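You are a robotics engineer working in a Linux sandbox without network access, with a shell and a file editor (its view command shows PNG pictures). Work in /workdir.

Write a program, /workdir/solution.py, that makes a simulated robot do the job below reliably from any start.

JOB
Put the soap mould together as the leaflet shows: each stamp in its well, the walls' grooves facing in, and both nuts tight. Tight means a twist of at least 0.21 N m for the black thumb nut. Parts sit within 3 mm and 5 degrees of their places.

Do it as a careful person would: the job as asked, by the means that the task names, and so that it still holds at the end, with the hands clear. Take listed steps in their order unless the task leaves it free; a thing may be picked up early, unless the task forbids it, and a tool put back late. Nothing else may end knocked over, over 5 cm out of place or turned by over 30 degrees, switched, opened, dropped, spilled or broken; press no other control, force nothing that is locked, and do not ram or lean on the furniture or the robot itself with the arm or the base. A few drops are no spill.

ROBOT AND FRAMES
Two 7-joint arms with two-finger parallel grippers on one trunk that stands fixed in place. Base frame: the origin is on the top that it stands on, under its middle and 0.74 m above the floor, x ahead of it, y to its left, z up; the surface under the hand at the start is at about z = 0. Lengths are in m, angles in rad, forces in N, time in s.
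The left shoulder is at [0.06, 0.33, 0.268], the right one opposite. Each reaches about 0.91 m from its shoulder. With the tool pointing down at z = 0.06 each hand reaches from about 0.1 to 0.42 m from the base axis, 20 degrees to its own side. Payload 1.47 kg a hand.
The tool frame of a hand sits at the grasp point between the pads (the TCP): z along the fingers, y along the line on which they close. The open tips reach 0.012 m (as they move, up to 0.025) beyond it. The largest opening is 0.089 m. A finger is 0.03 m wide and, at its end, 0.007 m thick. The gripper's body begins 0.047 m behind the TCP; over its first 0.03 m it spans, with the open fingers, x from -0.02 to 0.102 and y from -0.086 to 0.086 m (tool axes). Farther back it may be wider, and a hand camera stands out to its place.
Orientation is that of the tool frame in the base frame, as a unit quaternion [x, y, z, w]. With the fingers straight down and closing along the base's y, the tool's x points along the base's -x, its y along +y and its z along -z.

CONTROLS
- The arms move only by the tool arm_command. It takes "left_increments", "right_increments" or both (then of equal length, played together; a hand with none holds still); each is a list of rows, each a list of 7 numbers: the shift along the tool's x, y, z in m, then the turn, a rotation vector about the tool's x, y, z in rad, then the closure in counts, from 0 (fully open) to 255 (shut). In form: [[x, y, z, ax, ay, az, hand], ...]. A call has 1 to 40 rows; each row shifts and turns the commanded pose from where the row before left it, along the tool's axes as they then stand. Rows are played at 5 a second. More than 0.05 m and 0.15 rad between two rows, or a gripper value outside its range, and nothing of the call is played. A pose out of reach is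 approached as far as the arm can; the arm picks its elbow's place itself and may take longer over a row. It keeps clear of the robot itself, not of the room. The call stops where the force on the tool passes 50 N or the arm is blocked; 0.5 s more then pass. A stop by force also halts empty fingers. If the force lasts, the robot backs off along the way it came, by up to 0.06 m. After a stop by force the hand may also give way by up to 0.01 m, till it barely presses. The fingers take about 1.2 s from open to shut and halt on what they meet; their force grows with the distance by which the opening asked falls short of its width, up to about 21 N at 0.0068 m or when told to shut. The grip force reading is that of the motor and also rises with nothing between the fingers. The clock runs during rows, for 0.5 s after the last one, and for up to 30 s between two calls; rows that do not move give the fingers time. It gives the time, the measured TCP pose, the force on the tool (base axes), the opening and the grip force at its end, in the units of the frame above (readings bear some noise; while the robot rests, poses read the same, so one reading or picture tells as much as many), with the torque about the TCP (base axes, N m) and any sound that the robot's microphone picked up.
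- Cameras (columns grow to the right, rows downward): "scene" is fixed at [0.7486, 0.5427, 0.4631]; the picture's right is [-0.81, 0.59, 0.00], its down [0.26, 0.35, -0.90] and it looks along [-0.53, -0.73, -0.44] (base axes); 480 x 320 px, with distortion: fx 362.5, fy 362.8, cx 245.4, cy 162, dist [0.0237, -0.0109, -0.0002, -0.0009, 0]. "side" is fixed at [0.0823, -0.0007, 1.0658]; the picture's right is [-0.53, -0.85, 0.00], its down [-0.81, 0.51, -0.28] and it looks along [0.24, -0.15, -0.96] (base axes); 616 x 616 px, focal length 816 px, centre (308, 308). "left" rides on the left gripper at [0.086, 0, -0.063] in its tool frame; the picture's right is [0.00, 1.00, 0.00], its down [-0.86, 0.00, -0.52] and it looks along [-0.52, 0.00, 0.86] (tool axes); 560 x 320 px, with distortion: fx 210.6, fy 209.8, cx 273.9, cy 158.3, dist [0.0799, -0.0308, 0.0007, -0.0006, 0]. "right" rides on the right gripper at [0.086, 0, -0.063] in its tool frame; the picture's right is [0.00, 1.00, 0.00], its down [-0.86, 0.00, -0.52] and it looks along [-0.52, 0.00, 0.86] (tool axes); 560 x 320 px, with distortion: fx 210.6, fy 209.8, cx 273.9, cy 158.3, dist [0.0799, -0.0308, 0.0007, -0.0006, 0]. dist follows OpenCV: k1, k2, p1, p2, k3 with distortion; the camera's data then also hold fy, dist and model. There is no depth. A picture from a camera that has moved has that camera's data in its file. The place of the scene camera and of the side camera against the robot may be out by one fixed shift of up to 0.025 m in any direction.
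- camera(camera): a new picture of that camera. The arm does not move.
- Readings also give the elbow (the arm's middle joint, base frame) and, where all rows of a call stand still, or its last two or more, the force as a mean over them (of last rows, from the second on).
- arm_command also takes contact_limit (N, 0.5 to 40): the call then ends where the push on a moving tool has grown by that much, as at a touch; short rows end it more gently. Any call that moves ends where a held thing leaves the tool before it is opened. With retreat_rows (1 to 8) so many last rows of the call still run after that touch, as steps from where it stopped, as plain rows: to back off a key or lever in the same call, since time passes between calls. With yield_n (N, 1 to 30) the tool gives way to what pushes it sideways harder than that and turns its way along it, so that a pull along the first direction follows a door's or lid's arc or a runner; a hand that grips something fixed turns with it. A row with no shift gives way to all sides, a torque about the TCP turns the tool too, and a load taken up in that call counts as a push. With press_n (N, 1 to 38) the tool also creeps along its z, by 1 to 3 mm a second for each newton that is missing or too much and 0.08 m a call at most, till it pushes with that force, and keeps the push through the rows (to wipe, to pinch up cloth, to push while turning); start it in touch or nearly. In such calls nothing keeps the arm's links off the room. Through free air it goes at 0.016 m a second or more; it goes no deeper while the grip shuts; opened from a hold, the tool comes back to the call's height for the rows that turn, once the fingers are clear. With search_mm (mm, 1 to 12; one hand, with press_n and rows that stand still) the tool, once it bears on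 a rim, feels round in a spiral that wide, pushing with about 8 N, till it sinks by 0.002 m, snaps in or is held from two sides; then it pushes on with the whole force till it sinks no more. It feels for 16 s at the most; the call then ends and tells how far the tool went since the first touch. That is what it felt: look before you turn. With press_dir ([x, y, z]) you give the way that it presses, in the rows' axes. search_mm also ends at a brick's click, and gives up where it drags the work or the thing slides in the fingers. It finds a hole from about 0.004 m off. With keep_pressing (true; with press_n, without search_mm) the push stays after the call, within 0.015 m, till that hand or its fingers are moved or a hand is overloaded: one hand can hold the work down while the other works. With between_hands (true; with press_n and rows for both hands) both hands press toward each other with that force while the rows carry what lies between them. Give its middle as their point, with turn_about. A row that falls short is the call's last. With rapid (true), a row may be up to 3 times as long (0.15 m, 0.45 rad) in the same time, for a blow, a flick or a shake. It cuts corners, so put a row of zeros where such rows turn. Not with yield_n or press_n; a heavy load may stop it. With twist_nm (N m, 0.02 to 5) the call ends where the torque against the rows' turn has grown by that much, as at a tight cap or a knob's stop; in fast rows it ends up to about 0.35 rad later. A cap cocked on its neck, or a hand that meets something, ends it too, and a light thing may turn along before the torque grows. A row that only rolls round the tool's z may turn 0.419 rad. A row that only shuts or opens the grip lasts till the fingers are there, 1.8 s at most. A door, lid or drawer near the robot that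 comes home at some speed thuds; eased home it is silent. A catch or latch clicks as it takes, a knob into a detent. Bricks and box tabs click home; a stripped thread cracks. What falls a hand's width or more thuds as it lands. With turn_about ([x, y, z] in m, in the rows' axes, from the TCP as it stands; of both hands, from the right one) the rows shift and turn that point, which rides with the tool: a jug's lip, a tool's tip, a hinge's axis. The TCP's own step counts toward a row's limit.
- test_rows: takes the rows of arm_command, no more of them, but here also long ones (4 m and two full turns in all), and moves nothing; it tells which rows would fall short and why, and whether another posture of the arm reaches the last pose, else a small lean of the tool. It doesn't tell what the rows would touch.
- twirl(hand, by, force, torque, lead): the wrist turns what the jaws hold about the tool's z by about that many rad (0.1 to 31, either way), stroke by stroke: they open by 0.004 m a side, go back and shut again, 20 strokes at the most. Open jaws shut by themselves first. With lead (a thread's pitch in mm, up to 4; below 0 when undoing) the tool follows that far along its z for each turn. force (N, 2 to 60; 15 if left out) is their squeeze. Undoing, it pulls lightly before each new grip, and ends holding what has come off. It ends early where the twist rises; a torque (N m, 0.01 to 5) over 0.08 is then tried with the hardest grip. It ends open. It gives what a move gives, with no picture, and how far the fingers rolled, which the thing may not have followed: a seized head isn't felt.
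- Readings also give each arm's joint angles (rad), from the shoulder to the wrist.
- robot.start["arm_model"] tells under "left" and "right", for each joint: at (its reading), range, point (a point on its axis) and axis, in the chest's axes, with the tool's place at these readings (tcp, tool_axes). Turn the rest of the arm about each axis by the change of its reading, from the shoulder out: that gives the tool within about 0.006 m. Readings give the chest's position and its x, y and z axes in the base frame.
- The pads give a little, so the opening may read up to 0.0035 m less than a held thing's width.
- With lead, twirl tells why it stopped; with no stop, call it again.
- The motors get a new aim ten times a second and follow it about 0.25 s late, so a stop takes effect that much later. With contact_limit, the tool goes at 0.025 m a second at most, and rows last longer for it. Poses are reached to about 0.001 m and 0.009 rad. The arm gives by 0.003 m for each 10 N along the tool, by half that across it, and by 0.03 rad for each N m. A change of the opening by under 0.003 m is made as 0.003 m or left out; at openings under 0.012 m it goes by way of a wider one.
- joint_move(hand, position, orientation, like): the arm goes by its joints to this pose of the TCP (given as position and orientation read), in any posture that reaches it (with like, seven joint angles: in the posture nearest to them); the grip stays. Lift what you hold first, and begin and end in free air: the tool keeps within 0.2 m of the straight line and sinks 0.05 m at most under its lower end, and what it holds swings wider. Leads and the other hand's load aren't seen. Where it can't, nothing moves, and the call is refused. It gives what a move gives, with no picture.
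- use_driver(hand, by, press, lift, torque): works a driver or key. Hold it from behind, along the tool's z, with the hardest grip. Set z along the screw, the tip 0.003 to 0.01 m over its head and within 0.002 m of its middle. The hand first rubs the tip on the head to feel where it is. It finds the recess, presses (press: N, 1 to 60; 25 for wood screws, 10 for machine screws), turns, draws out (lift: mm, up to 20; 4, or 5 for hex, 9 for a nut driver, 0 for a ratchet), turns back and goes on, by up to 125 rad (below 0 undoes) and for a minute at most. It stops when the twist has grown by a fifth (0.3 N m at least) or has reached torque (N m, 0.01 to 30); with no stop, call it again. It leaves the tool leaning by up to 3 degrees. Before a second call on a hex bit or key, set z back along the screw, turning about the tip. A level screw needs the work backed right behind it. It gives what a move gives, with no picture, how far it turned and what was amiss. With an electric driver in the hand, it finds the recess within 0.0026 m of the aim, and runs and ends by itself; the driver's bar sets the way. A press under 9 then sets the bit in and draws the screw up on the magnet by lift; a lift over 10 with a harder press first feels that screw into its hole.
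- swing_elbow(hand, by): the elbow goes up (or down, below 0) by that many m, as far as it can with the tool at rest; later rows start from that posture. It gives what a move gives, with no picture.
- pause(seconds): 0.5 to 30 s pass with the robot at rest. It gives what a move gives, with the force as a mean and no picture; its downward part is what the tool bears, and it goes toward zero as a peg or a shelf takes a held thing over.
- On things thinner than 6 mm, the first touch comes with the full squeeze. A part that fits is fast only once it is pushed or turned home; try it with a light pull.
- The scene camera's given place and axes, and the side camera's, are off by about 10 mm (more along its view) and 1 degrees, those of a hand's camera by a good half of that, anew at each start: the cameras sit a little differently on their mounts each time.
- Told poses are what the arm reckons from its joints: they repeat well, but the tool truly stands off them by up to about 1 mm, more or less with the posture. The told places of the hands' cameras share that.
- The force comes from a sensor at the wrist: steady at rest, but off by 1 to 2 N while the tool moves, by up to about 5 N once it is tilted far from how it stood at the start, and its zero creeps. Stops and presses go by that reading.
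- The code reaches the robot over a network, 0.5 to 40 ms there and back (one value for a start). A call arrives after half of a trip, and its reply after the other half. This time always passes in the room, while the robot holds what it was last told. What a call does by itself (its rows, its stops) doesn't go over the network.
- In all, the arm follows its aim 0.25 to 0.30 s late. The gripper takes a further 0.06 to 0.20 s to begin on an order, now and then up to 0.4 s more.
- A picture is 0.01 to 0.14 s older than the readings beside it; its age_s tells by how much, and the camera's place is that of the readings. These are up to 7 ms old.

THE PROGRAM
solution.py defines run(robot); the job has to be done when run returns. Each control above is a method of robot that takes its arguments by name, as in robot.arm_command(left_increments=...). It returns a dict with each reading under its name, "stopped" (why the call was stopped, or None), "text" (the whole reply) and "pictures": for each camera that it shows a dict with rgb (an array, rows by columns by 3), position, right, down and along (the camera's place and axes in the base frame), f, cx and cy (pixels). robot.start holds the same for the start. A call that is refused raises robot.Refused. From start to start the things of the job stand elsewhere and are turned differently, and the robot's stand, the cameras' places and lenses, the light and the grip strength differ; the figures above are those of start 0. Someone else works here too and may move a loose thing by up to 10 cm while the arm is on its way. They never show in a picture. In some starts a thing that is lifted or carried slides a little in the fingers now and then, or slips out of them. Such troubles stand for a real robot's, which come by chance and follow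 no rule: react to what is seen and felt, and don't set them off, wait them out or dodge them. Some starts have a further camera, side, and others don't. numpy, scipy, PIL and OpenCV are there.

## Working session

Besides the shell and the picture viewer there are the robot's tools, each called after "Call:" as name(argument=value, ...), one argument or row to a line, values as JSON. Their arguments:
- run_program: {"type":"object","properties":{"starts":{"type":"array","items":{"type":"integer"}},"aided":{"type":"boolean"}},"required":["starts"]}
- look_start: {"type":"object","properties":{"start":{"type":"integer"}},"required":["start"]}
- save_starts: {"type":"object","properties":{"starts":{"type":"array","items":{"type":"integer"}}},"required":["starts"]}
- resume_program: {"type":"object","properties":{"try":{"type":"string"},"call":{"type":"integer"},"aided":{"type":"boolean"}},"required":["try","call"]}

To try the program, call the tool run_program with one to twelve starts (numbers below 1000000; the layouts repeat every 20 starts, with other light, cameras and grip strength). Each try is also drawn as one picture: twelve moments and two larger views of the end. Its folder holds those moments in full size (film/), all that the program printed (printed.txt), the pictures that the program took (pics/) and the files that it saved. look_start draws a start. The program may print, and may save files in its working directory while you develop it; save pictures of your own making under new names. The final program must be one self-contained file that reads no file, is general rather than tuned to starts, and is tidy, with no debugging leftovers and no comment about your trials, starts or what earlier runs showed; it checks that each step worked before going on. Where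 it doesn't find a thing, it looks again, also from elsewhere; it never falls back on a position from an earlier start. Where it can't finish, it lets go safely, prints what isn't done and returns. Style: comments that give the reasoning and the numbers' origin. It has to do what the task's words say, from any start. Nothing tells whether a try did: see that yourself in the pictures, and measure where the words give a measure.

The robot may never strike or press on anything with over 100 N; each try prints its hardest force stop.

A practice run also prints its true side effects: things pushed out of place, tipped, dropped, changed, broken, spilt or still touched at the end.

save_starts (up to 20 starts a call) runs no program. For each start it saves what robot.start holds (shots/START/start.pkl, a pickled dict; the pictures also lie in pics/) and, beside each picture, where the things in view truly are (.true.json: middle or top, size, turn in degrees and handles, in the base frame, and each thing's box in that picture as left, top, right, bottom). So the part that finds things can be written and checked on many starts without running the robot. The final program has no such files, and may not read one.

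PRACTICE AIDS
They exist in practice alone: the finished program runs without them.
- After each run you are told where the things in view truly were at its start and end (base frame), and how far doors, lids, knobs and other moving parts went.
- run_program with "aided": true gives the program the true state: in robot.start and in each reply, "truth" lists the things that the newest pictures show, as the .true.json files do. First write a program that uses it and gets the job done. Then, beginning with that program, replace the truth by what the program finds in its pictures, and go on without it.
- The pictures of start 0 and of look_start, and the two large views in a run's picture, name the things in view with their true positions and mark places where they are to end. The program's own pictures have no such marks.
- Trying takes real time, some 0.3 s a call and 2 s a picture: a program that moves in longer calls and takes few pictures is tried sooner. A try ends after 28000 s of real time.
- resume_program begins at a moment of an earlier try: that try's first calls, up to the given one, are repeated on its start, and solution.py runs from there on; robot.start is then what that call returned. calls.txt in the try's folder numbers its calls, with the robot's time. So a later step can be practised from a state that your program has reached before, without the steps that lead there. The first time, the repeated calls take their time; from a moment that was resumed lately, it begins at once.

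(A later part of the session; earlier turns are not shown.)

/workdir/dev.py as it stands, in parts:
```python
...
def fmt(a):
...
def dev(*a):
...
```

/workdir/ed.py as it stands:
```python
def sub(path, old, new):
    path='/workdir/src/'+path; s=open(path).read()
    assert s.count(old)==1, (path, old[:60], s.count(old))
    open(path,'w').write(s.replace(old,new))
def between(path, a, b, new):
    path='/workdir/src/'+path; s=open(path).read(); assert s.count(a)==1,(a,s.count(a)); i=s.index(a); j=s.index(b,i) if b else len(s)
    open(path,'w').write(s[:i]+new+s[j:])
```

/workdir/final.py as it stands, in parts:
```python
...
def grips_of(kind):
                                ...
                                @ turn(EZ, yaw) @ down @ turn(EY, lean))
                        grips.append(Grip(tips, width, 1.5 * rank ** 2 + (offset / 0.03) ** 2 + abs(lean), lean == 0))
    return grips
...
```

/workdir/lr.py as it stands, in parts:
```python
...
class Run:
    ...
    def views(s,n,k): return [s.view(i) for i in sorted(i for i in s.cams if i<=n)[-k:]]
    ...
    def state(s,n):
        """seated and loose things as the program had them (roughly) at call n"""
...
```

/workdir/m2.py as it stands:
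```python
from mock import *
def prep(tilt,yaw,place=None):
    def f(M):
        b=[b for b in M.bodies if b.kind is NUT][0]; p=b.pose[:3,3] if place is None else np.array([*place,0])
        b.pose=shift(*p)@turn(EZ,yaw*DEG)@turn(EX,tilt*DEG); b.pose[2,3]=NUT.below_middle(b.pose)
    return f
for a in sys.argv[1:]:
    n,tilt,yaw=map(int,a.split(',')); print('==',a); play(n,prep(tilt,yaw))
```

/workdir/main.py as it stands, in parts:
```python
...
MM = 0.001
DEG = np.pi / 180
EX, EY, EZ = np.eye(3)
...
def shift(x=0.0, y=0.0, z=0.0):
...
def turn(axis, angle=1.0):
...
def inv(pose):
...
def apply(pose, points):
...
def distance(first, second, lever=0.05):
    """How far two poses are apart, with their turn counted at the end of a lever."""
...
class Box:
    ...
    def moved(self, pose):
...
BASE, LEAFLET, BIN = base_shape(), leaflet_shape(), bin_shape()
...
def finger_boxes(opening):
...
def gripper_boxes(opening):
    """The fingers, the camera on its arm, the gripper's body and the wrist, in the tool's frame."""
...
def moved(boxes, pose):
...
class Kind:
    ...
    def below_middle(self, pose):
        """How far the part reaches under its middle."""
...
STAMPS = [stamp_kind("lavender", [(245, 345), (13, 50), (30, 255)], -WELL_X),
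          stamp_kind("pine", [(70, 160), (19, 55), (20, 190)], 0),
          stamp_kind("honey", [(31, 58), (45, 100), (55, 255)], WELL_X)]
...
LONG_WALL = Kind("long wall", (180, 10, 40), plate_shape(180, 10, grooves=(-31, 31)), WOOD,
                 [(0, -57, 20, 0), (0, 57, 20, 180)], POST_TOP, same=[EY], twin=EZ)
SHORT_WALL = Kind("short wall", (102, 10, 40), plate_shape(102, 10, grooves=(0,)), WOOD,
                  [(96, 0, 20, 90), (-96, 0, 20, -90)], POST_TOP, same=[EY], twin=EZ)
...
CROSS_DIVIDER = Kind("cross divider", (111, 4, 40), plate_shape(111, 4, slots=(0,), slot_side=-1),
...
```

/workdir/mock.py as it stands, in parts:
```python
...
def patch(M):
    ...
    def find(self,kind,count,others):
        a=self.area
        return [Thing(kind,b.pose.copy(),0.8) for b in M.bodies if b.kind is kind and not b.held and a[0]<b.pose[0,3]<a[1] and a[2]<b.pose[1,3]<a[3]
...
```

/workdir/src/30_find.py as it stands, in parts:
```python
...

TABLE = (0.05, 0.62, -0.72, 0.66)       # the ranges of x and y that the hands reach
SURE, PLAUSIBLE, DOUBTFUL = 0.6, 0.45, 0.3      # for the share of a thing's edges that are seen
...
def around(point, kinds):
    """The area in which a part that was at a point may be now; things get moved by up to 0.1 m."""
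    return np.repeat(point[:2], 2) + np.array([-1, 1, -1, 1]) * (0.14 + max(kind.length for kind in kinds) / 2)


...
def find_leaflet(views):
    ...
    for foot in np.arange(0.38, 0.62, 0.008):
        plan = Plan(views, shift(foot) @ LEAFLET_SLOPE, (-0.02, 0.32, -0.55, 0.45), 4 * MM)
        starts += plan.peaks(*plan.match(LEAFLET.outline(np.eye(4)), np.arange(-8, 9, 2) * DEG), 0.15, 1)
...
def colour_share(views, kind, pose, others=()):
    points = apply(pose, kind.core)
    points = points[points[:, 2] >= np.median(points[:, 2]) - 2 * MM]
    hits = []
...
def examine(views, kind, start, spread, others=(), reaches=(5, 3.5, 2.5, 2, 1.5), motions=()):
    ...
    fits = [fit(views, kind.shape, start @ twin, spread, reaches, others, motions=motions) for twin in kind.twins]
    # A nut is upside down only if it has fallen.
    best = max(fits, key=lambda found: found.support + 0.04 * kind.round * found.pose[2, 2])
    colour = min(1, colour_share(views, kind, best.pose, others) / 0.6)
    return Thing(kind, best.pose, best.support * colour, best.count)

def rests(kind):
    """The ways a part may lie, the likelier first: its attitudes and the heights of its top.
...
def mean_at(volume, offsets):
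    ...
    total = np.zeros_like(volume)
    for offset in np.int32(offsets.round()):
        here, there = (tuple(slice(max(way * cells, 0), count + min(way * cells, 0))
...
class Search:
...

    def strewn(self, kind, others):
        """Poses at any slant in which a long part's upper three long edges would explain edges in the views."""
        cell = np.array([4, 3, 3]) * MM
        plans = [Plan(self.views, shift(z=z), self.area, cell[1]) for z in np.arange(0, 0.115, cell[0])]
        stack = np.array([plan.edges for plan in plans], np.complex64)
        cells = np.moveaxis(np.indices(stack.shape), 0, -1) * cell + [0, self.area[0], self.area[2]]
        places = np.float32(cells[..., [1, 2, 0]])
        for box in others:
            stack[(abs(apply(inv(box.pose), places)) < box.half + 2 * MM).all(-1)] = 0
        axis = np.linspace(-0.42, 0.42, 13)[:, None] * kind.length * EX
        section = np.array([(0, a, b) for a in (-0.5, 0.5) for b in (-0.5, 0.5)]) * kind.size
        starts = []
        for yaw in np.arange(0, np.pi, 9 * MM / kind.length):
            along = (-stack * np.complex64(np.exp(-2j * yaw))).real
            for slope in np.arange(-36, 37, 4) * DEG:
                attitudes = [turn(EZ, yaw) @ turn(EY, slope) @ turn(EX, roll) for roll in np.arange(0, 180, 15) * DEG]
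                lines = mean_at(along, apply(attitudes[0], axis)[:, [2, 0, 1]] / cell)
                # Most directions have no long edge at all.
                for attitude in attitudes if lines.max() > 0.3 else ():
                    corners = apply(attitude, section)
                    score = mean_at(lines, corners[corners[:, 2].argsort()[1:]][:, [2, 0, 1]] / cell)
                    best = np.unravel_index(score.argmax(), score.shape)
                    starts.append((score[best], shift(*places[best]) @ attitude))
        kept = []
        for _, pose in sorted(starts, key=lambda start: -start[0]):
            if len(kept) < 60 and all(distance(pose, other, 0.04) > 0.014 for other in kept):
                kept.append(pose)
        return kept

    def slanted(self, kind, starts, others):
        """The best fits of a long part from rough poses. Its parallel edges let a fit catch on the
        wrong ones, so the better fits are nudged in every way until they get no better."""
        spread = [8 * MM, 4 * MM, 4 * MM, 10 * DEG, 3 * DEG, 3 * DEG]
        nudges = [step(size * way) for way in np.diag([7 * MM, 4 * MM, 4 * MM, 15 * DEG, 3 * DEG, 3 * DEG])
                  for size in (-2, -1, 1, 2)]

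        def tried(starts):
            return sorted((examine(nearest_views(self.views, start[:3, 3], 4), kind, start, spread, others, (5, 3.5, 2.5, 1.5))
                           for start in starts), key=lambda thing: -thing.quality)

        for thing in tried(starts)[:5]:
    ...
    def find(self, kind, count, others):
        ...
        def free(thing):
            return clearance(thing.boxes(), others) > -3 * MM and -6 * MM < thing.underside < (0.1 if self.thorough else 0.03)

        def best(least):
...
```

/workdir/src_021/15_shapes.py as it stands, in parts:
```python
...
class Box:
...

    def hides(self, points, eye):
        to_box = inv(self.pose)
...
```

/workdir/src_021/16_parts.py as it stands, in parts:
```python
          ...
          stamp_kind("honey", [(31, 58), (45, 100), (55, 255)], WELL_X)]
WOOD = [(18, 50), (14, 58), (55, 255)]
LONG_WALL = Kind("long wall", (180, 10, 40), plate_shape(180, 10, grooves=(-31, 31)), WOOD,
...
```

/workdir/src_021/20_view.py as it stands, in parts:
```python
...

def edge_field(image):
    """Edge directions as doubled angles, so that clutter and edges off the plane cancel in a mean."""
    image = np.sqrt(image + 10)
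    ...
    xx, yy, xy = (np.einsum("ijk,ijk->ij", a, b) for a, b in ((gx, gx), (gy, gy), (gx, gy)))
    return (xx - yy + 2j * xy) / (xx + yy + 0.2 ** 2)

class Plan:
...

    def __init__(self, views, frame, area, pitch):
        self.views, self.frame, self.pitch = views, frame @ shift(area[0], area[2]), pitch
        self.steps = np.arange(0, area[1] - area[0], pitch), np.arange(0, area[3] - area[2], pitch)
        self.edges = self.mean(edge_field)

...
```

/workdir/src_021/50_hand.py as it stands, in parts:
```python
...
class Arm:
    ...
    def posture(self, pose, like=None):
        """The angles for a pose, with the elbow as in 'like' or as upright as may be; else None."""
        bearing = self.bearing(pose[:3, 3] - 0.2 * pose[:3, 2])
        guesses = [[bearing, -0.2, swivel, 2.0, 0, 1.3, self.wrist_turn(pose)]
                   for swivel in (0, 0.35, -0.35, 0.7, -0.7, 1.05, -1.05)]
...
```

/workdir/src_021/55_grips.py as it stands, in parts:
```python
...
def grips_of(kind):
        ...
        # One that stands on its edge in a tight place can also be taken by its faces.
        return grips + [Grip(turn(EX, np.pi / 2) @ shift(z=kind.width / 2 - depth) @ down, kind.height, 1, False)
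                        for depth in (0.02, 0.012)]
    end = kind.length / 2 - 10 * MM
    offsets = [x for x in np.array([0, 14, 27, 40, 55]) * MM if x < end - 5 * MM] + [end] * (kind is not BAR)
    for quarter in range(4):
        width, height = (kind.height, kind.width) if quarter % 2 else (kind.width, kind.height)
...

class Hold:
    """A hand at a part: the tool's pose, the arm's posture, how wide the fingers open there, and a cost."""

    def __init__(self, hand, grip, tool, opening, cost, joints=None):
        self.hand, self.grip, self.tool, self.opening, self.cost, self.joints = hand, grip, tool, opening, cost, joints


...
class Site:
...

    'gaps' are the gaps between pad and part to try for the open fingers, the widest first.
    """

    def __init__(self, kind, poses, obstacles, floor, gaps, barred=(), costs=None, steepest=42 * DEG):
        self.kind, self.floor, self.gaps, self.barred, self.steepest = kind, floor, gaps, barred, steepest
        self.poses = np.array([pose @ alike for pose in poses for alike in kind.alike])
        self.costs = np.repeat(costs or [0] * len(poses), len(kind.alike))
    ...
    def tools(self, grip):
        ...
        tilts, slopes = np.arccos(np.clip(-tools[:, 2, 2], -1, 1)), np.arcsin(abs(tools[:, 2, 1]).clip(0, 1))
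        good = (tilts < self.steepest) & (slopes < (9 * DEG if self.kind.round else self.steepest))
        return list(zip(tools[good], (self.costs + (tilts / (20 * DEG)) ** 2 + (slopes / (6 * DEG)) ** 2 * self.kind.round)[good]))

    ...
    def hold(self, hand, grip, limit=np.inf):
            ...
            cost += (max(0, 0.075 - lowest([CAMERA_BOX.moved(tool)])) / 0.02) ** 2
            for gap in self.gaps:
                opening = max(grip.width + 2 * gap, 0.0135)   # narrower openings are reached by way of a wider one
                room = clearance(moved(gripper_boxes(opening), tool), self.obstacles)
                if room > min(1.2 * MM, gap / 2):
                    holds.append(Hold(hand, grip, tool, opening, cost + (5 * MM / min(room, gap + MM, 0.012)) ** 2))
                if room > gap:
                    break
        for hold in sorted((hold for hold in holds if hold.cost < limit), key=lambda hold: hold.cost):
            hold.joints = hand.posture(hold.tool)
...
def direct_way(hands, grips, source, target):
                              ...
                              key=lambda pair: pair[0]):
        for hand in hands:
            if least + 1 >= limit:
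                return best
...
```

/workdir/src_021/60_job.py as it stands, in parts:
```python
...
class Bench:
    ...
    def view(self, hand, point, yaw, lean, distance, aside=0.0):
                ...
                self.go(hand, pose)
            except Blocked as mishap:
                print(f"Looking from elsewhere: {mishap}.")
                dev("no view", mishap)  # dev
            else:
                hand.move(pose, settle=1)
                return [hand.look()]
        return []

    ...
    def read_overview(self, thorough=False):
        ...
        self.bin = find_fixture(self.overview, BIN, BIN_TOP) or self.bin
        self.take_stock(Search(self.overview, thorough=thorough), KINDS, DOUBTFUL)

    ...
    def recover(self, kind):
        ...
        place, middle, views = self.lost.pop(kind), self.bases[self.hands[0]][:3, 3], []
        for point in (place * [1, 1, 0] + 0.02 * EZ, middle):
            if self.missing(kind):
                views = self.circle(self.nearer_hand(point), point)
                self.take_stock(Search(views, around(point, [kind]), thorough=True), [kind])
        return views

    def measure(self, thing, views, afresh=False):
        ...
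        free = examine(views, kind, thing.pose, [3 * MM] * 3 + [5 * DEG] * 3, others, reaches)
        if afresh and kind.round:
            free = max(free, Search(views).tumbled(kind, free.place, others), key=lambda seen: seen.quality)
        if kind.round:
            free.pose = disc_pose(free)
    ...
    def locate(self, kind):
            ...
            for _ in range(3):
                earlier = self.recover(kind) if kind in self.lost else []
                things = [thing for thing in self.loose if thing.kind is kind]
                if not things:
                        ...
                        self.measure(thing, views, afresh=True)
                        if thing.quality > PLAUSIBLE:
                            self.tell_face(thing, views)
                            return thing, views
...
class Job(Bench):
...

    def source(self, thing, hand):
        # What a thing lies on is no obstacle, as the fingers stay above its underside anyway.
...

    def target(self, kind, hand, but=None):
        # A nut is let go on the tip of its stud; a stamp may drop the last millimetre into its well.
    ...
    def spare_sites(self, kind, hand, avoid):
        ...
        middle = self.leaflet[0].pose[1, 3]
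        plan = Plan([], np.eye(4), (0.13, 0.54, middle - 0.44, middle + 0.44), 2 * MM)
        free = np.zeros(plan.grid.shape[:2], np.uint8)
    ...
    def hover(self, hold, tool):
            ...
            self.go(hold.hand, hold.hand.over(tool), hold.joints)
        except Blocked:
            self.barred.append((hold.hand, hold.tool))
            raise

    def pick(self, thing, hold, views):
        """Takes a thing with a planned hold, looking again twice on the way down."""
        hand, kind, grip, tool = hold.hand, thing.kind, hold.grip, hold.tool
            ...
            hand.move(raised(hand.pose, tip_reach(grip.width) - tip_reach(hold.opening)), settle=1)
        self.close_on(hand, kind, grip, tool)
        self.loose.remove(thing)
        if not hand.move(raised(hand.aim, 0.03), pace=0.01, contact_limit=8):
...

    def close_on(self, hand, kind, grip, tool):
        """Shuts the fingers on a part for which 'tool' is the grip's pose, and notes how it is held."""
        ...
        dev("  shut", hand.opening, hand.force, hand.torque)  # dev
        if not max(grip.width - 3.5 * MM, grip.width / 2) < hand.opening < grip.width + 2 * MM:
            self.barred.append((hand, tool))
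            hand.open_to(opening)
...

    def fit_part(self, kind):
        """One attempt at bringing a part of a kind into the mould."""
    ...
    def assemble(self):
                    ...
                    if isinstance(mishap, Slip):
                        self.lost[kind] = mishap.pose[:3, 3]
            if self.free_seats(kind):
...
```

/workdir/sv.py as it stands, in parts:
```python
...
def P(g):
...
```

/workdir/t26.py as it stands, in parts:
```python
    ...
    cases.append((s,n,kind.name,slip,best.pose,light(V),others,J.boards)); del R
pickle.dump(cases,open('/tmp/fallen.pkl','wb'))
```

```bash
cd /workdir && export OMP_NUM_THREADS=1 OPENBLAS_NUM_THREADS=1 && cat > t31.py <<'EOF'
from lr import *
K={k.name:k for k in KINDS}
for run in sys.argv[1:]:
    R=Run(run,1100); J=R.J; out=[]; prev=-9
    for l in R.lines:
        n=int(l.split()[0])
        if n>=len(R.log): break
        m=re.match(r'\d+ +measure (\w+ divider) .* -> '+pat,l); c=re.match(r'\d+ +check (\w+ divider) '+pat,l)
        if m:
            kind=K[m.group(1)]; pose=P(m.groups()[1:]); k=2 if n-prev>9 else k+1; V=R.views(n,k); others=[]; prev=n
            if abs(pose[2,2])<0.9: continue
            if pose[2,2]<0: pose=pose@turn(EX,np.pi)
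        elif c:
            kind=K[c.group(1)]; V=R.views(n,3); h=V[0].hand; b=J.bases[h]
            mid=V[0].tool[:3,3]; pose=min((b@q for q in kind.seats),key=lambda p:np.linalg.norm((p[:3,3]-mid)[:2]))
            others=moved(BASE.boxes[:-1],b)+[x for kk in KINDS[:KINDS.index(kind)] for q in kk.seats for x in moved(kk.shape.boxes,b@q)]
        else: continue
        f=[fit(V,kind.shape,pose@t,[3*MM]*3+[4*DEG]*3,(4,3,2,1.5),others) for t in kind.twins]
        out.append(f"{'m' if m else 'C'}{kind.name[0]} {f[0].support-f[1].support:.2f}/{((f[0].support-.45)*f[0].count-(f[1].support-.45)*f[1].count)/f[0].count:.2f}")
    print(run,'  '.join(out),flush=True); del R
EOF
python t31.py 021_start135 021_start127 020_start116 020_start114 020_start111 020_start118 020_start106 020_start107
```

```text
021_start135 ml 0.05/0.06  ml 0.04/0.05  ml 0.03/0.05  Cl 0.01/0.04  ml 0.02/0.03  Cl 0.02/0.03  mc 0.06/0.05  mc 0.06/0.05  mc 0.06/0.05  Cc 0.06/0.03  mc 0.07/0.06  mc 0.06/0.05  mc 0.06/0.05  Cc 0.05/-0.00
021_start127 ml 0.03/0.05  ml 0.03/0.05  ml 0.03/0.04  Cl 0.01/0.03  ml 0.02/0.04  Cl 0.01/0.04  mc 0.05/0.04  mc 0.05/0.04  mc 0.04/0.04  mc 0.05/0.04  mc 0.05/0.04  mc 0.04/0.04
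020_start116 ml 0.04/0.06  ml 0.02/0.04  ml 0.01/0.04  Cl 0.00/0.03  mc 0.05/0.04  mc 0.06/0.04  mc 0.06/0.04  Cc 0.02/0.01  mc 0.07/0.06  mc 0.07/0.05  mc 0.06/0.05  Cc 0.04/-0.02
020_start114 ml 0.03/0.05  ml 0.02/0.04  ml 0.02/0.04  Cl 0.01/0.03  ml 0.02/0.04  Cl 0.03/0.05  mc 0.05/0.05  mc 0.05/0.03  mc 0.05/0.04  Cc 0.05/0.03  mc 0.05/0.04  mc 0.07/0.06  mc 0.06/0.05  Cc 0.04/0.02
020_start111 ml 0.03/0.05  ml 0.03/0.05  ml 0.03/0.04  ml 0.02/0.04  Cl -0.00/0.02  mc 0.07/0.06  mc 0.06/0.05  mc 0.06/0.05  Cc 0.05/0.01  mc 0.07/0.06  mc 0.06/0.05  mc 0.06/0.05  Cc 0.07/0.05
020_start118 ml 0.05/0.07  ml 0.04/0.05  ml 0.03/0.05  Cl 0.03/0.06  mc 0.05/0.04  mc 0.06/0.05  mc 0.06/0.05  Cc 0.04/0.03  mc 0.07/0.06  mc 0.06/0.05  mc 0.05/0.04  Cc 0.04/0.03
020_start106 ml 0.04/0.06  ml 0.03/0.05  ml 0.03/0.04  Cl -0.00/0.02  mc 0.06/0.05  mc 0.06/0.04  mc 0.05/0.04  Cc 0.07/0.00  mc 0.06/0.05  mc 0.06/0.05  mc 0.05/0.04  Cc 0.02/0.03
020_start107 ml 0.03/0.04  ml 0.01/0.03  ml 0.00/0.02  Cl 0.01/0.04  ml -0.00/0.02  Cl 0.03/0.05  mc 0.07/0.06  mc 0.07/0.06  mc 0.07/0.05  Cc 0.03/0.01  mc 0.05/0.04  mc 0.05/0.04  mc 0.05/0.04  Cc 0.05/0.04
```

```bash
cd /workdir && export OMP_NUM_THREADS=1 OPENBLAS_NUM_THREADS=1 && python - <<'EOF'
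from ed import *
sub('30_find.py','''    # A nut is upside down only if it has fallen.
    best = max(fits, key=lambda found: found.support + 0.04 * kind.round * found.pose[2, 2])
''','''    # Grooves and slots that are there count for a way round, missing ones against it. But a part
    # is upside down only if it has fallen.
    best = max(fits, key=lambda found: found.support + 0.04 * found.pose[2, 2] if kind.round else
               (found.support - PLAUSIBLE) * found.count / (fits[0].count + 1) + 0.0125 * found.pose[2, 2])
''')
sub('30_find.py','''    points = apply(pose, kind.core)
    points = points[points[:, 2] >= np.median''','''    # The points lie under the top of a part that stands, and in the middle of one that lies on its side.
    points = apply(pose, kind.core * [1, 1, pose[2, 2] ** 2])
    points = points[points[:, 2] >= np.median''')
sub('16_parts.py','WOOD = [(18, 50), (14, 58), (55, 255)]','WOOD = [(18, 50), (14, 58), (40, 255)]')
sub('30_find.py','''    return np.repeat(point[:2], 2) + np.array([-1, 1, -1, 1]) * (0.14 + max(kind.length for kind in kinds) / 2)
''','''    reach = 0.14 + max(kind.length for kind in kinds) / 2
    return np.clip(np.add.outer(point[:2], [-reach, reach]), *TABLE.T[:, :, None])
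''')
sub('30_find.py','TABLE = (0.05, 0.62, -0.72, 0.66)       # the ranges of x and y that the hands reach','TABLE = np.array([[0.05, 0.62], [-0.72, 0.66]])     # the ranges of x and y that the hands reach')
sub('20_view.py','''frame @ shift(area[0], area[2]), pitch
        self.steps = np.arange(0, area[1] - area[0], pitch), np.arange(0, area[3] - area[2], pitch)''','''frame @ shift(*np.min(area, 1)), pitch
        self.steps = [np.arange(0, high - low, pitch) for low, high in area]''')
sub('30_find.py','(-0.02, 0.32, -0.55, 0.45)','[(-0.02, 0.32), (-0.55, 0.45)]')
sub('60_job.py','(0.13, 0.54, middle - 0.44, middle + 0.44)','[(0.13, 0.54), (middle - 0.44, middle + 0.44)]')
sub('20_view.py','''def edge_field(image):
    """Edge directions as doubled angles, so that clutter and edges off the plane cancel in a mean."""''','''def edge_field(image, faint):
    """Edge directions as doubled angles, so that clutter and edges off the plane cancel in a mean.
    An edge with the slope 'faint' counts half."""''')
sub('20_view.py','(xx + yy + 0.2 ** 2)','(xx + yy + faint ** 2)')
sub('20_view.py','self.edges = self.mean(edge_field)','self.edges = self.mean(lambda image: edge_field(image, faint))')
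sub('20_view.py','def __init__(self, views, frame, area, pitch):','def __init__(self, views, frame, area, pitch, faint=0.2):')
between('30_find.py','    def strewn(self, kind, others):','        kept = []\n        for _, pose in sorted(starts','''    def strewn(self, kind, others):
        """Poses at any slant in which a long part would explain edges in the views: three long ones,
        which unlike the table's grain do not go on beyond it, and one across each end."""
        cell = np.array([4, 3, 3]) * MM
        plans = [Plan(self.views, shift(z=z), self.area, cell[1], 0.3) for z in np.arange(0, 0.115, cell[0])]
        stack = np.array([plan.edges * np.minimum(1, 2 * cv2.dilate(plan.mean(kind.coloured), None)) for plan in plans], np.complex64)
        places = np.array([plan.grid for plan in plans])
        for box in others:
            stack[within(box.grown(2 * MM), places)] = 0

        def cells(points):
            return np.int32((points[..., [2, 0, 1]] / cell).round())

        def along(edges, way):
            return -(edges * np.complex64(np.exp(-2j * np.arctan2(way[1], way[0])))).real

        inner = np.linspace(-0.42, 0.42, 13) * kind.length
        beyond = np.outer([-1, 1], kind.length / 2 + np.array([0.01, 0.02, 0.03])).ravel()
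        section = np.array([(0, a, b) for a in (-0.5, 0.5) for b in (-0.5, 0.5)]) * kind.size
        starts = []
        for yaw, slope in itertools.product(np.arange(0, np.pi, 9 * MM / kind.length), np.arange(-36, 37, 4) * DEG):
            heading = turn(EZ, yaw) @ turn(EY, slope)
            axis = heading[:3, 0]
            lengthwise = along(stack, axis)
            lines = mean_at(lengthwise, cells(np.outer(inner, axis)))
            if lines.max() < 0.25:      # most directions have no long edge at all
                continue
            lines -= 0.7 * np.maximum(0, mean_at(lengthwise, cells(np.outer(beyond, axis))))
            for roll in np.arange(0, 180, 15) * DEG:
                attitude = heading @ turn(EX, roll)
                *sides, top = sorted(apply(attitude, section), key=lambda corner: corner[2])[1:]
                score = mean_at(lines, cells(np.array(sides + [top])))
                likely = np.argwhere(score >= score.max() - 0.15)
                across = max(sides - top, key=lambda way: np.hypot(*way[:2]))
                ends = np.array([top + t * across + end * kind.length * axis for t in (0.25, 0.5, 0.75) for end in (-0.5, 0.5)])
                ends = (likely[:, None] + cells(ends)).clip(0, np.array(stack.shape) - 1)
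                weight = np.hypot(*across[:2]) / 0.065
                score = (score[tuple(likely.T)] + weight * along(stack[tuple(ends.T)], across).mean(0)) / (1 + weight)
                starts.append((score.max(), shift(*places[tuple(likely[score.argmax()])]) @ attitude))
''')
sub('30_find.py','if len(kept) < 60 and all','if len(kept) < 30 and all')
sub('30_find.py','    for offset in np.int32(offsets.round()):','    for offset in offsets:')
sub('30_find.py','''            return clearance(thing.boxes(), others) > -3 * MM and -6 * MM < thing.underside < (0.1 if self.thorough else 0.03)
''','''            if not self.thorough:
                return clearance(thing.boxes(), others) > -3 * MM and -6 * MM < thing.underside < 0.03
            # The boxes have no grooves, slots or corners for a fallen part to get into, so some overlap is allowed.
            inside = np.any([within(box, apply(thing.pose, kind.core)) for box in others], 0)
            return inside.mean() < 0.3 and -6 * MM < thing.underside < 0.1
''')
sub('15_shapes.py','''    def hides(self, points, eye):''','''    def holds(self, points):
        return (abs(apply(inv(self.pose), points)) < self.half).all(-1)

    def hides(self, points, eye):''')
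sub('30_find.py','stack[within(box.grown(2 * MM), places)] = 0','stack[box.grown(2 * MM).holds(places)] = 0')
sub('30_find.py','within(box, apply(thing.pose, kind.core))','box.holds(apply(thing.pose, kind.core))')
EOF
sh build.sh; cat > t27.py <<'EOF'
from lr import *
K={k.name:k for k in KINDS}
C=pickle.load(open('/tmp/fallen.pkl','rb'))
for s,n,name,slip,p,V,others,boards in C[int(sys.argv[1])::2]:
    kind=K[name]; S=Search(V,around(np.array(slip),[kind]),True)
    err=lambda q:min(distance(p@turn(a,k),q) for a,k in ((EX,0),(EX,np.pi),(EY,np.pi),(EZ,np.pi)))*1000
    t=time.time(); st=S.strewn(kind,others); e=np.array([err(q) for q in st]); i=np.argmax(e<16) if (e<16).any() else -1; t=time.time()-t
    S.strewn=lambda *a:st; f=S.find(kind,1,others)
    print(s,n,name,i,round(t),[(round(x.quality,2),round(err(x.pose),1)) for x in sorted(S.found,key=lambda x:-x.quality)[:6]],flush=True)
EOF
python t27.py 0 & python t27.py 1; wait
```

```text
133 521 short wall 0 32 [(np.float64(0.87), np.float64(0.2)), (np.float64(0.87), np.float64(0.0)), (np.float64(0.87), np.float64(0.4)), (np.float64(0.87), np.float64(0.1)), (np.float64(0.85), np.float64(0.3)), (np.float64(0.4), np.float64(147.6))]
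129 508 long wall 0 99 [(np.float64(0.8), np.float64(0.0)), (np.float64(0.79), np.float64(0.1)), (np.float64(0.46), np.float64(148.9)), (np.float64(0.37), np.float64(167.4)), (np.float64(0.28), np.float64(117.7)), (np.float64(0.24), np.float64(129.5))]
127 631 cross divider 0 61 [(np.float64(0.79), np.float64(0.1)), (np.float64(0.79), np.float64(0.1)), (np.float64(0.56), np.float64(16.7)), (np.float64(0.44), np.float64(26.5)), (np.float64(0.38), np.float64(31.8)), (np.float64(0.0), np.float64(127.8))]
127 597 cross divider 1 51 [(np.float64(0.71), np.float64(77.4)), (np.float64(0.71), np.float64(0.5)), (np.float64(0.7), np.float64(0.4)), (np.float64(0.7), np.float64(0.6)), (np.float64(0.62), np.float64(66.7)), (np.float64(0.61), np.float64(71.8))]
135 599 short wall 0 28 [(np.float64(0.77), np.float64(0.0)), (np.float64(0.77), np.float64(0.0)), (np.float64(0.77), np.float64(0.1)), (np.float64(0.77), np.float64(0.2)), (np.float64(0.77), np.float64(0.0)), (np.float64(0.68), np.float64(1.0))]
135 532 short wall -1 34 [(np.float64(0.51), np.float64(246.5)), (np.float64(0.49), np.float64(274.8)), (np.float64(0.48), np.float64(275.2)), (np.float64(0.35), np.float64(53.7)), (np.float64(0.34), np.float64(54.2)), (np.float64(0.33), np.float64(399.8))]
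135 633 short wall 0 28 [(np.float64(0.8), np.float64(0.1)), (np.float64(0.8), np.float64(0.1)), (np.float64(0.42), np.float64(186.7)), (np.float64(0.38), np.float64(199.0)), (np.float64(0.28), np.float64(196.3)), (np.float64(0.11), np.float64(219.1))]
```

```bash
cd /workdir && export OMP_NUM_THREADS=1 OPENBLAS_NUM_THREADS=1 && python - <<'EOF'
from ed import *
sub('30_find.py','np.argwhere(score >= score.max() - 0.15)','np.argwhere(score >= 0.75 * score.max())')
# --- reach
sub('50_hand.py','''        bearing = self.bearing(pose[:3, 3] - 0.2 * pose[:3, 2])
''','''        wrist = pose[:3, 3] - 0.2 * pose[:3, 2]
        # The robot refuses to take a hand this near to the other arm's shoulder.
        if min(self.radius(point * [1, -1, 1]) for point in (wrist, pose[:3, 3])) < 0.225:
            return None
        bearing = self.bearing(wrist)
''')
# --- grips
sub('55_grips.py','''        return grips + [Grip(turn(EX, np.pi / 2) @ shift(z=kind.width / 2 - depth) @ down, kind.height, 1, False)
                        for depth in (0.02, 0.012)]
    end = kind.length / 2 - 10 * MM
    offsets = [x for x in np.array([0, 14, 27, 40, 55]) * MM if x < end - 5 * MM] + [end] * (kind is not BAR)
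''','''        return grips + [Grip(turn(EX, np.pi / 2) @ shift(aside * MM, 0, kind.width / 2 - depth * MM) @ down, kind.height,
                             1 + rank ** 2 + (aside / 8) ** 2, False)
                        for rank, depth in enumerate((20, 12, 6)) for aside in (0, 10, -10, 17, -17)]
    end = kind.length / 2 - 10 * MM
    offsets = [x for x in np.array([0, 14, 27, 40, 55]) * MM if x < end - 5 * MM] + [end, end + 12 * MM] * (kind is not BAR)
''')
sub('55_grips.py','''class Hold:
    """A hand at a part: the tool's pose, the arm's posture, how wide the fingers open there, and a cost."""

    def __init__(self, hand, grip, tool, opening, cost, joints=None):
        self.hand, self.grip, self.tool, self.opening, self.cost, self.joints = hand, grip, tool, opening, cost, joints
''','''class Hold:
    """A hand at a part: the tool's pose, the arm's posture, how wide the fingers open there, and a cost."""

    def __init__(self, hand, grip, tool, opening, cost, joints=None):
        self.hand, self.grip, self.tool, self.opening, self.cost, self.joints = hand, grip, tool, opening, cost, joints
''')
sub('55_grips.py','''        good = (tilts < self.steepest) & (slopes < (9 * DEG if self.kind.round else self.steepest))
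''','''        # Across a disc, there is always a level line to close along.
        good = (tilts < self.steepest) & (slopes < (9 * DEG if self.kind.round and grip.width > self.kind.height else self.steepest))
''')
# --- job
sub('60_job.py','''            except Blocked as mishap:
                print(f"Looking from elsewhere: {mishap}.")
                dev("no view", mishap)  # dev
            else:
                hand.move(pose, settle=1)
                return [hand.look()]
''','''            except Blocked:
                dev("no view", pose)  # dev
                continue
            hand.move(pose, settle=1)
            return [hand.look()]
''')
sub('60_job.py','''        self.take_stock(Search(self.overview, thorough=thorough), KINDS, DOUBTFUL)''','''        self.take_stock(Search(self.overview, thorough=thorough), KINDS, PLAUSIBLE if thorough else DOUBTFUL)''')
sub('60_job.py','''        for point in (place * [1, 1, 0] + 0.02 * EZ, middle):
            if self.missing(kind):
                views = self.circle(self.nearer_hand(point), point)
                self.take_stock(Search(views, around(point, [kind]), thorough=True), [kind])
''','''        for point in (np.r_[place[:2].clip(*TABLE.T), 0.02], middle):
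            if self.missing(kind):
                views = self.circle(self.nearer_hand(point), point)
                self.take_stock(Search(views, around(point, [kind]), thorough=True), [kind], least_quality(kind))
''')
sub('60_job.py','''        if afresh and kind.round:
            free = max(free, Search(views).tumbled(kind, free.place, others), key=lambda seen: seen.quality)
''','''        if afresh and (kind.round or free.quality < 0.7):
            again = [Search(views).tumbled(kind, free.place, others)] if kind.round else Search(views).slanted(kind, [free.pose], others)
            free = max(free, *again, key=lambda seen: seen.quality)
''')
sub('60_job.py','''                        if thing.quality > PLAUSIBLE:
                            self.tell_face''','''                        if thing.quality > (least_quality(kind) if vary < 3 else PLAUSIBLE):
                            self.tell_face''')
sub('30_find.py','''def rests(kind):''','''def least_quality(kind):
    """What a close look has to show for a part to be believed. Wooden edges are all over the table."""
    return SURE if kind in (LONG_WALL, SHORT_WALL) else PLAUSIBLE


def rests(kind):''')
between('60_job.py','    def source(self, thing, hand):','    def target(self, kind, hand','''    def source(self, thing, hand, rough=False):
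        """A thing's site. A rough grip takes it as if it lay square, with fingers opened wide enough for its slant."""
        pose, gaps = thing.pose, [9, 6, 3.5, 2]
        # What a thing lies on is no obstacle, as the fingers stay above its underside anyway.
        obstacles = self.tall_things() + [box for box in self.solids(hand, thing) if box.top > thing.underside + 2 * MM]
        if rough:
            square = Thing(thing.kind, squared(pose))
            # Standing, it is pinched at its top; lying, the fingers have to get down beside its low edge.
            if thing.kind.below_middle(square.pose) > 0.6 * thing.kind.size.min():
                pose = shift(*(thing.pose - square.pose)[:3, :3] @ square.pose[2, :3] * 0.3 * thing.kind.size[1:].max()) @ square.pose
            else:
                pose = raised(square.pose, thing.underside - square.underside)
            obstacles, gaps = obstacles + thing.boxes(), [16, 12, 9, 6, 4, 2]
        return Site(thing.kind, [pose], obstacles, thing.underside + 0.7 * MM, np.array(gaps) * MM,
                    self.barred, steepest=(42 if thing.kind.round else 50) * DEG)

''')
sub('60_job.py','''    def pick(self, thing, hold, views):
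''','''    def pick(self, thing, hold, views, rough=False):
''')
sub('60_job.py','self.close_on(hand, kind, grip, tool)\n        self.loose.remove','self.close_on(hand, kind, grip, tool, rough)\n        self.loose.remove')
sub('60_job.py','def close_on(self, hand, kind, grip, tool):','def close_on(self, hand, kind, grip, tool, rough=False):')
sub('60_job.py','''        if not max(grip.width - 3.5 * MM, grip.width / 2) < hand.opening < grip.width + 2 * MM:
''','''        less, more = (np.inf, np.inf) if rough else (3.5 * MM, 2 * MM)
        if not max(grip.width - less, grip.width / 2) < hand.opening < grip.width + more:
''')
between('60_job.py','        for hand in hands:\n            for site in itertools.islice(self.spare_sites','    def fit_part','''        # Else it is moved to where there is room, or failing that, so are its nearest neighbours.
        gaps = {other: clearance(other.boxes(), thing.boxes()) for other in self.loose if other is not thing}
        for other in [thing] + sorted((other for other in gaps if gaps[other] < 0.03), key=gaps.get):
            if self.set_aside(other, hands, views):
                return None
        raise Mishap(f"there is no way to take the {kind.name} where it lies")

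    def set_aside(self, thing, hands, views):
        """Takes a thing to a free place, if there is a way to."""
        for rough, hand in itertools.product((False, True), hands):
            self.origin = self.source(thing, views[0].hand, rough)
            for site in itertools.islice(self.spare_sites(thing.kind, hand, thing), 4):
                way = direct_way([hand], grips_of(thing.kind), self.origin, site)
                if way:
                    dev("spare", thing.kind.name, rough, way[0].grip.tool, way[0].tool, way[0].opening, way[1].tool)  # dev
                    self.pick(thing, way[0], views, rough)
                    self.put_down(way[1])
                    return True
        return False

''')
sub('60_job.py','self.lost[kind] = mishap.pose[:3, 3]','self.lost[mishap.kind] = mishap.pose[:3, 3]')
EOF
sed -i 's/a=self.area$/a=np.ravel(self.area)/' mock.py
sh build.sh; cat > t32.py <<'EOF'
# planning on the real awkward cases
from lr import *
K={k.name:k for k in KINDS}
class Stop(Exception): pass
def trial(s,n,st,kind,pose,drop=()):
    R=Run(f'021_start{s}',n); J=R.state(st); V=R.views(n,2)
    J.loose=[t for t in J.loose if not any(np.linalg.norm(t.place[:2]-d)<0.03 for d in drop)]
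    th=Thing(kind,pose); J.loose.append(th); print(s,[(t.kind.name,(t.place*1000).round().tolist()) for t in J.loose if np.linalg.norm(t.place-th.place)<0.13])
    def pick(thing,hold,views,rough=False): print('  PICK',thing.kind.name,hold.hand.name,rough,dev.fmt(hold.tool),'open',round(hold.opening*1000),'w',hold.grip.width,'cost',round(hold.cost,1)); raise Stop
    J.pick=pick; t=time.time()
    try: J.fetch(th,V)
    except Stop: pass
    except Mishap as m: print('  ',m)
    print('  time',round(time.time()-t))
def Q(x,y,z,r,p,w): return P([x,y,z,r,p,w])
cases=[(132,290,262,STAMPS[2],Q(363.1,-225.6,21.8,69.6,-1.3,43.2),[(.45,-.27)]),
 (133,521,500,SHORT_WALL,Q(417.4,148.2,20.3,64.7,-0.1,90),[(.386,.181)]),
 (127,651,612,CROSS_DIVIDER,Q(407.5,136.5,16.9,110.6,-0.1,89.2),[(.44,.128),(.408,.136)]),
 (127,651,612,CROSS_DIVIDER,Q(292.6,-121.7,74.3,0,-19.2,-78.2),[(.44,.128)]),
 (129,508,490,LONG_WALL,Q(384.8,117.1,47.8,61.5,6.8,65.1),[(.28,.29)])]
for c in cases[int(sys.argv[1])::2]: trial(*c)
EOF
python t32.py 0 > a.txt 2>&1 & python t32.py 1 > b.txt 2>&1; wait; cat a.txt b.txt
```

```text
132 [('honey stamp', [401.0, -266.0, 15.0]), ('honey stamp', [363.0, -226.0, 22.0])]
  PICK honey stamp right True <375.5 -239.3 35.2|r-180.0 p-40.0 y133.0> open 68 w 0.036000000000000004 cost 7.4
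  time 2
127 [('cross divider', [408.0, 136.0, 17.0])]
  PICK cross divider left True <407.5 136.5 32.9|r180.0 p-0.0 y-90.8> open 72 w 0.04 cost 0.4
  time 1
129 [('cross divider', [438.0, 228.0, 28.0]), ('long wall', [385.0, 117.0, 48.0])]
  PICK long wall right False <393.0 159.6 62.1|r151.5 p6.8 y65.1> open 58 w 0.04 cost 8.7
  time 1
133 [('cross divider', [437.0, 178.0, 28.0]), ('long divider', [334.0, 245.0, 28.0]), ('short wall', [417.0, 148.0, 20.0])]
  PICK short wall left True <417.4 175.2 32.2|r-180.0 p0.0 y-90.0> open 58 w 0.04 cost 0.5
  time 1
127 [('cross divider', [293.0, -122.0, 74.0])]
  PICK cross divider left False <286.4 -92.2 92.0|r180.0 p-9.2 y-78.2> open 22 w 0.004 cost 0.7
  time 0
```

```bash
cd /workdir && export OMP_NUM_THREADS=1 OPENBLAS_NUM_THREADS=1 && python - <<'EOF'
from ed import *
sub('55_grips.py','''    'gaps' are the gaps between pad and part to try for the open fingers, the widest first.
    """

    def __init__(self, kind, poses, obstacles, floor, gaps, barred=(), costs=None, steepest=42 * DEG):
        self.kind, self.floor, self.gaps, self.barred, self.steepest = kind, floor, gaps, barred, steepest
''','''    'gaps' are the gaps between pad and part to try for the open fingers, the widest first. If the
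    pose only stands in for the part's true one, its true boxes are given as 'askew'.
    """

    def __init__(self, kind, poses, obstacles, floor, gaps, barred=(), costs=None, steepest=42 * DEG, askew=()):
        self.kind, self.floor, self.gaps, self.barred, self.steepest = kind, floor, gaps, barred, steepest
        self.askew = list(askew)
''')
sub('55_grips.py','''            for gap in self.gaps:
                opening = max(grip.width + 2 * gap, 0.0135)   # narrower openings are reached by way of a wider one
                room = clearance(moved(gripper_boxes(opening), tool), self.obstacles)
                if room > min(1.2 * MM, gap / 2):
''','''            for gap in self.gaps:
                opening = max(grip.width + 2 * gap, 0.0135)   # narrower openings are reached by way of a wider one
                room = clearance(moved(gripper_boxes(opening), tool), self.obstacles + self.askew)
                # Nothing else may be caught between the fingers as they shut.
                if room > min(1.2 * MM, gap / 2) and all(clearance(moved(finger_boxes(width), tool), self.obstacles) > -MM
                                                         for width in np.arange(grip.width, opening - 6 * MM, 0.012)):
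''')
sub('55_grips.py','''                    holds.append(Hold(hand, grip, tool, opening, cost + (5 * MM / min(room, gap + MM, 0.012)) ** 2))
                if room > gap:
                    break
''','''                    holds.append(Hold(hand, grip, tool, opening, cost + (5 * MM / min(room, gap + MM, 0.012)) ** 2))
                    if room > gap:
                        break
''')
sub('60_job.py','obstacles, gaps = obstacles + thing.boxes(), [16, 12, 9, 6, 4, 2]','gaps = [16, 12] + gaps')
sub('60_job.py','''np.array(gaps) * MM,
                    self.barred, steepest=(42 if thing.kind.round else 50) * DEG)''','''np.array(gaps) * MM, self.barred,
                    steepest=(42 if thing.kind.round else 50) * DEG, askew=thing.boxes() * rough)''')
EOF
sh build.sh; python t32.py 0 > a.txt 2>&1 & python t32.py 1 > b.txt 2>&1; wait; cat a.txt b.txt
```

```text
132 [('honey stamp', [401.0, -266.0, 15.0]), ('honey stamp', [363.0, -226.0, 22.0])]
  PICK honey stamp right True <367.7 -216.2 58.0|r180.0 p-0.0 y-137.0> open 46 w 0.0145 cost 7.9
  time 3
127 [('cross divider', [408.0, 136.0, 17.0])]
  PICK cross divider left True <407.5 136.5 32.9|r180.0 p-0.0 y-90.8> open 72 w 0.04 cost 0.4
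  time 1
129 [('cross divider', [438.0, 228.0, 28.0]), ('long wall', [385.0, 117.0, 48.0])]
  PICK long wall right False <393.0 159.6 62.1|r151.5 p6.8 y65.1> open 58 w 0.04 cost 8.7
  time 1
133 [('long divider', [334.0, 245.0, 28.0]), ('cross divider', [437.0, 178.0, 28.0]), ('short wall', [417.0, 148.0, 20.0])]
  PICK cross divider left False <437.0 178.0 60.0|r180.0 p-0.0 y-90.0> open 22 w 0.004 cost 1.1
  time 3
127 [('cross divider', [293.0, -122.0, 74.0])]
  PICK cross divider left False <286.4 -92.2 92.0|r180.0 p-9.2 y-78.2> open 22 w 0.004 cost 0.7
  time 0
```

```bash
cd /workdir && export OMP_NUM_THREADS=1 OPENBLAS_NUM_THREADS=1 && python - <<'EOF'
from ed import *
sub('60_job.py','''                earlier = self.recover(kind) if kind in self.lost else []
''','''                earlier = {lost: self.recover(lost) for lost in list(self.lost)}.get(kind, [])
''')
EOF
sh build.sh; (python mock.py 0 1 2 3 4 5 6 7 8 9 > a.txt 2>&1 &  python mock.py 10 11 12 13 14 15 16 17 18 19 > b.txt 2>&1; wait); cut -c1-200 a.txt b.txt | grep -v "is together"; python m2.py 7,90,0 7,90,45 7,90,90 2>&1 | cut -c1-200
```

```text
0 calls 781 bad [] 21 s
1 calls 777 bad [] 20 s
2 calls 777 bad [] 16 s
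3 calls 781 bad [] 24 s
4 calls 777 bad [] 19 s
5 calls 778 bad [] 18 s
6 calls 776 bad [] 13 s
   378 handover short wall right <41.0 20.0 -0.0|r-90.0 p0.0 y-180.0> <-14.0 0.0 -27.0|r-0.0 p0.0 y180.0> <360.0 0.0 230.0|r135.0 p-0.0 y0.0>
   608 spare thumb nut False <18.1 0.0 6.6|r180.0 p70.0 y-0.0> <255.0 -257.4 33.1|r-180.0 p-20.0 y-90.0> 0.0420 <358.1 -375.0 38.2|r180.0 p25.0 y-0.0>
7 calls 815 bad [] 15 s
8 calls 778 bad [] 19 s
   157 spare pine stamp False <-14.0 0.0 22.2|r180.0 p-50.0 y0.0> <191.0 -232.0 37.6|r180.0 p-31.0 y-90.0> 0.0540 <204.0 49.7 48.1|r180.0 p-25.0 y90.0>
9 calls 810 bad [] 23 s
10 calls 779 bad [] 27 s
11 calls 780 bad [] 23 s
12 calls 780 bad [] 21 s
13 calls 776 bad [] 11 s
14 calls 781 bad [] 24 s
15 calls 777 bad [] 20 s
   415 handover short wall left <-53.0 21.8 -0.0|r-90.0 p0.0 y-180.0> <14.0 -0.0 -27.0|r-0.0 p-0.0 y0.0> <360.0 0.0 230.0|r135.0 p0.0 y-180.0>
16 calls 793 bad [] 25 s
17 calls 777 bad [] 17 s
18 calls 780 bad [] 24 s
19 calls 776 bad [] 18 s
== 7,90,0
   378 handover short wall right <41.0 20.0 -0.0|r-90.0 p0.0 y-180.0> <-14.0 0.0 -27.0|r-0.0 p0.0 y180.0> <360.0 0.0 230.0|r135.0 p-0.0 y0.0>
   608 spare thumb nut False <18.5 0.0 15.5|r180.0 p50.0 y-0.0> <255.0 -279.5 32.9|r-180.0 p-40.0 y90.0> 0.0480 <360.2 -375.0 41.3|r180.0 p25.0 y-0.0>
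The mould is together and both nuts are tight.
7 calls 816 bad [] 14 s
== 7,90,45
   378 handover short wall right <41.0 20.0 -0.0|r-90.0 p0.0 y-180.0> <-14.0 0.0 -27.0|r-0.0 p0.0 y180.0> <360.0 0.0 230.0|r135.0 p-0.0 y0.0>
   608 spare thumb nut False <0.0 -19.8 0.0|r-90.0 p-0.0 y0.0> <258.6 -260.4 33.6|r180.0 p-15.0 y-135.0> 0.0240 <350.0 -375.0 42.3|r180.0 p-0.0 y-0.0>
   727 spare thumb nut False <18.5 0.0 15.5|r180.0 p50.0 y-0.0> <350.0 -359.5 41.0|r-180.0 p-40.0 y-90.0> 0.0480 <440.2 -357.0 41.3|r180.0 p25.0 y-0.0>
The mould is together and both nuts are tight.
7 calls 841 bad [] 13 s
== 7,90,90
   378 handover short wall right <41.0 20.0 -0.0|r-90.0 p0.0 y-180.0> <-14.0 0.0 -27.0|r-0.0 p0.0 y180.0> <360.0 0.0 230.0|r135.0 p-0.0 y0.0>
   608 spare thumb nut False <10.0 -19.8 0.0|r-90.0 p-0.0 y0.0> <255.0 -268.5 36.2|r180.0 p-15.0 y-90.0> 0.0350 <360.0 -375.0 42.3|r180.0 p-0.0 y-0.0>
   727 spare thumb nut False <18.5 0.0 15.5|r180.0 p50.0 y-0.0> <350.0 -359.5 41.0|r-180.0 p-40.0 y-90.0> 0.0480 <440.2 -357.0 41.3|r180.0 p25.0 y-0.0>
The mould is together and both nuts are tight.
7 calls 841 bad [] 14 s
```

```bash
cd /workdir && python - <<'EOF'
from ed import *
sub('55_grips.py','''                        grips.append(Grip(tips, width, 1.5 * rank ** 2 + (offset / 0.03) ** 2 + abs(lean), lean == 0))''','''                        cost = 1.5 * rank ** 2 + (offset / 0.03) ** 2 + abs(lean) + 15 * (abs(offset) > end)
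                        grips.append(Grip(tips, width, cost, lean == 0))''')
EOF
sh build.sh && cp final.py solution.py && python -c "import solution" && grep -n "dev" solution.py; ls inject.txt
```

```text
ls: cannot access 'inject.txt': No such file or directory
```

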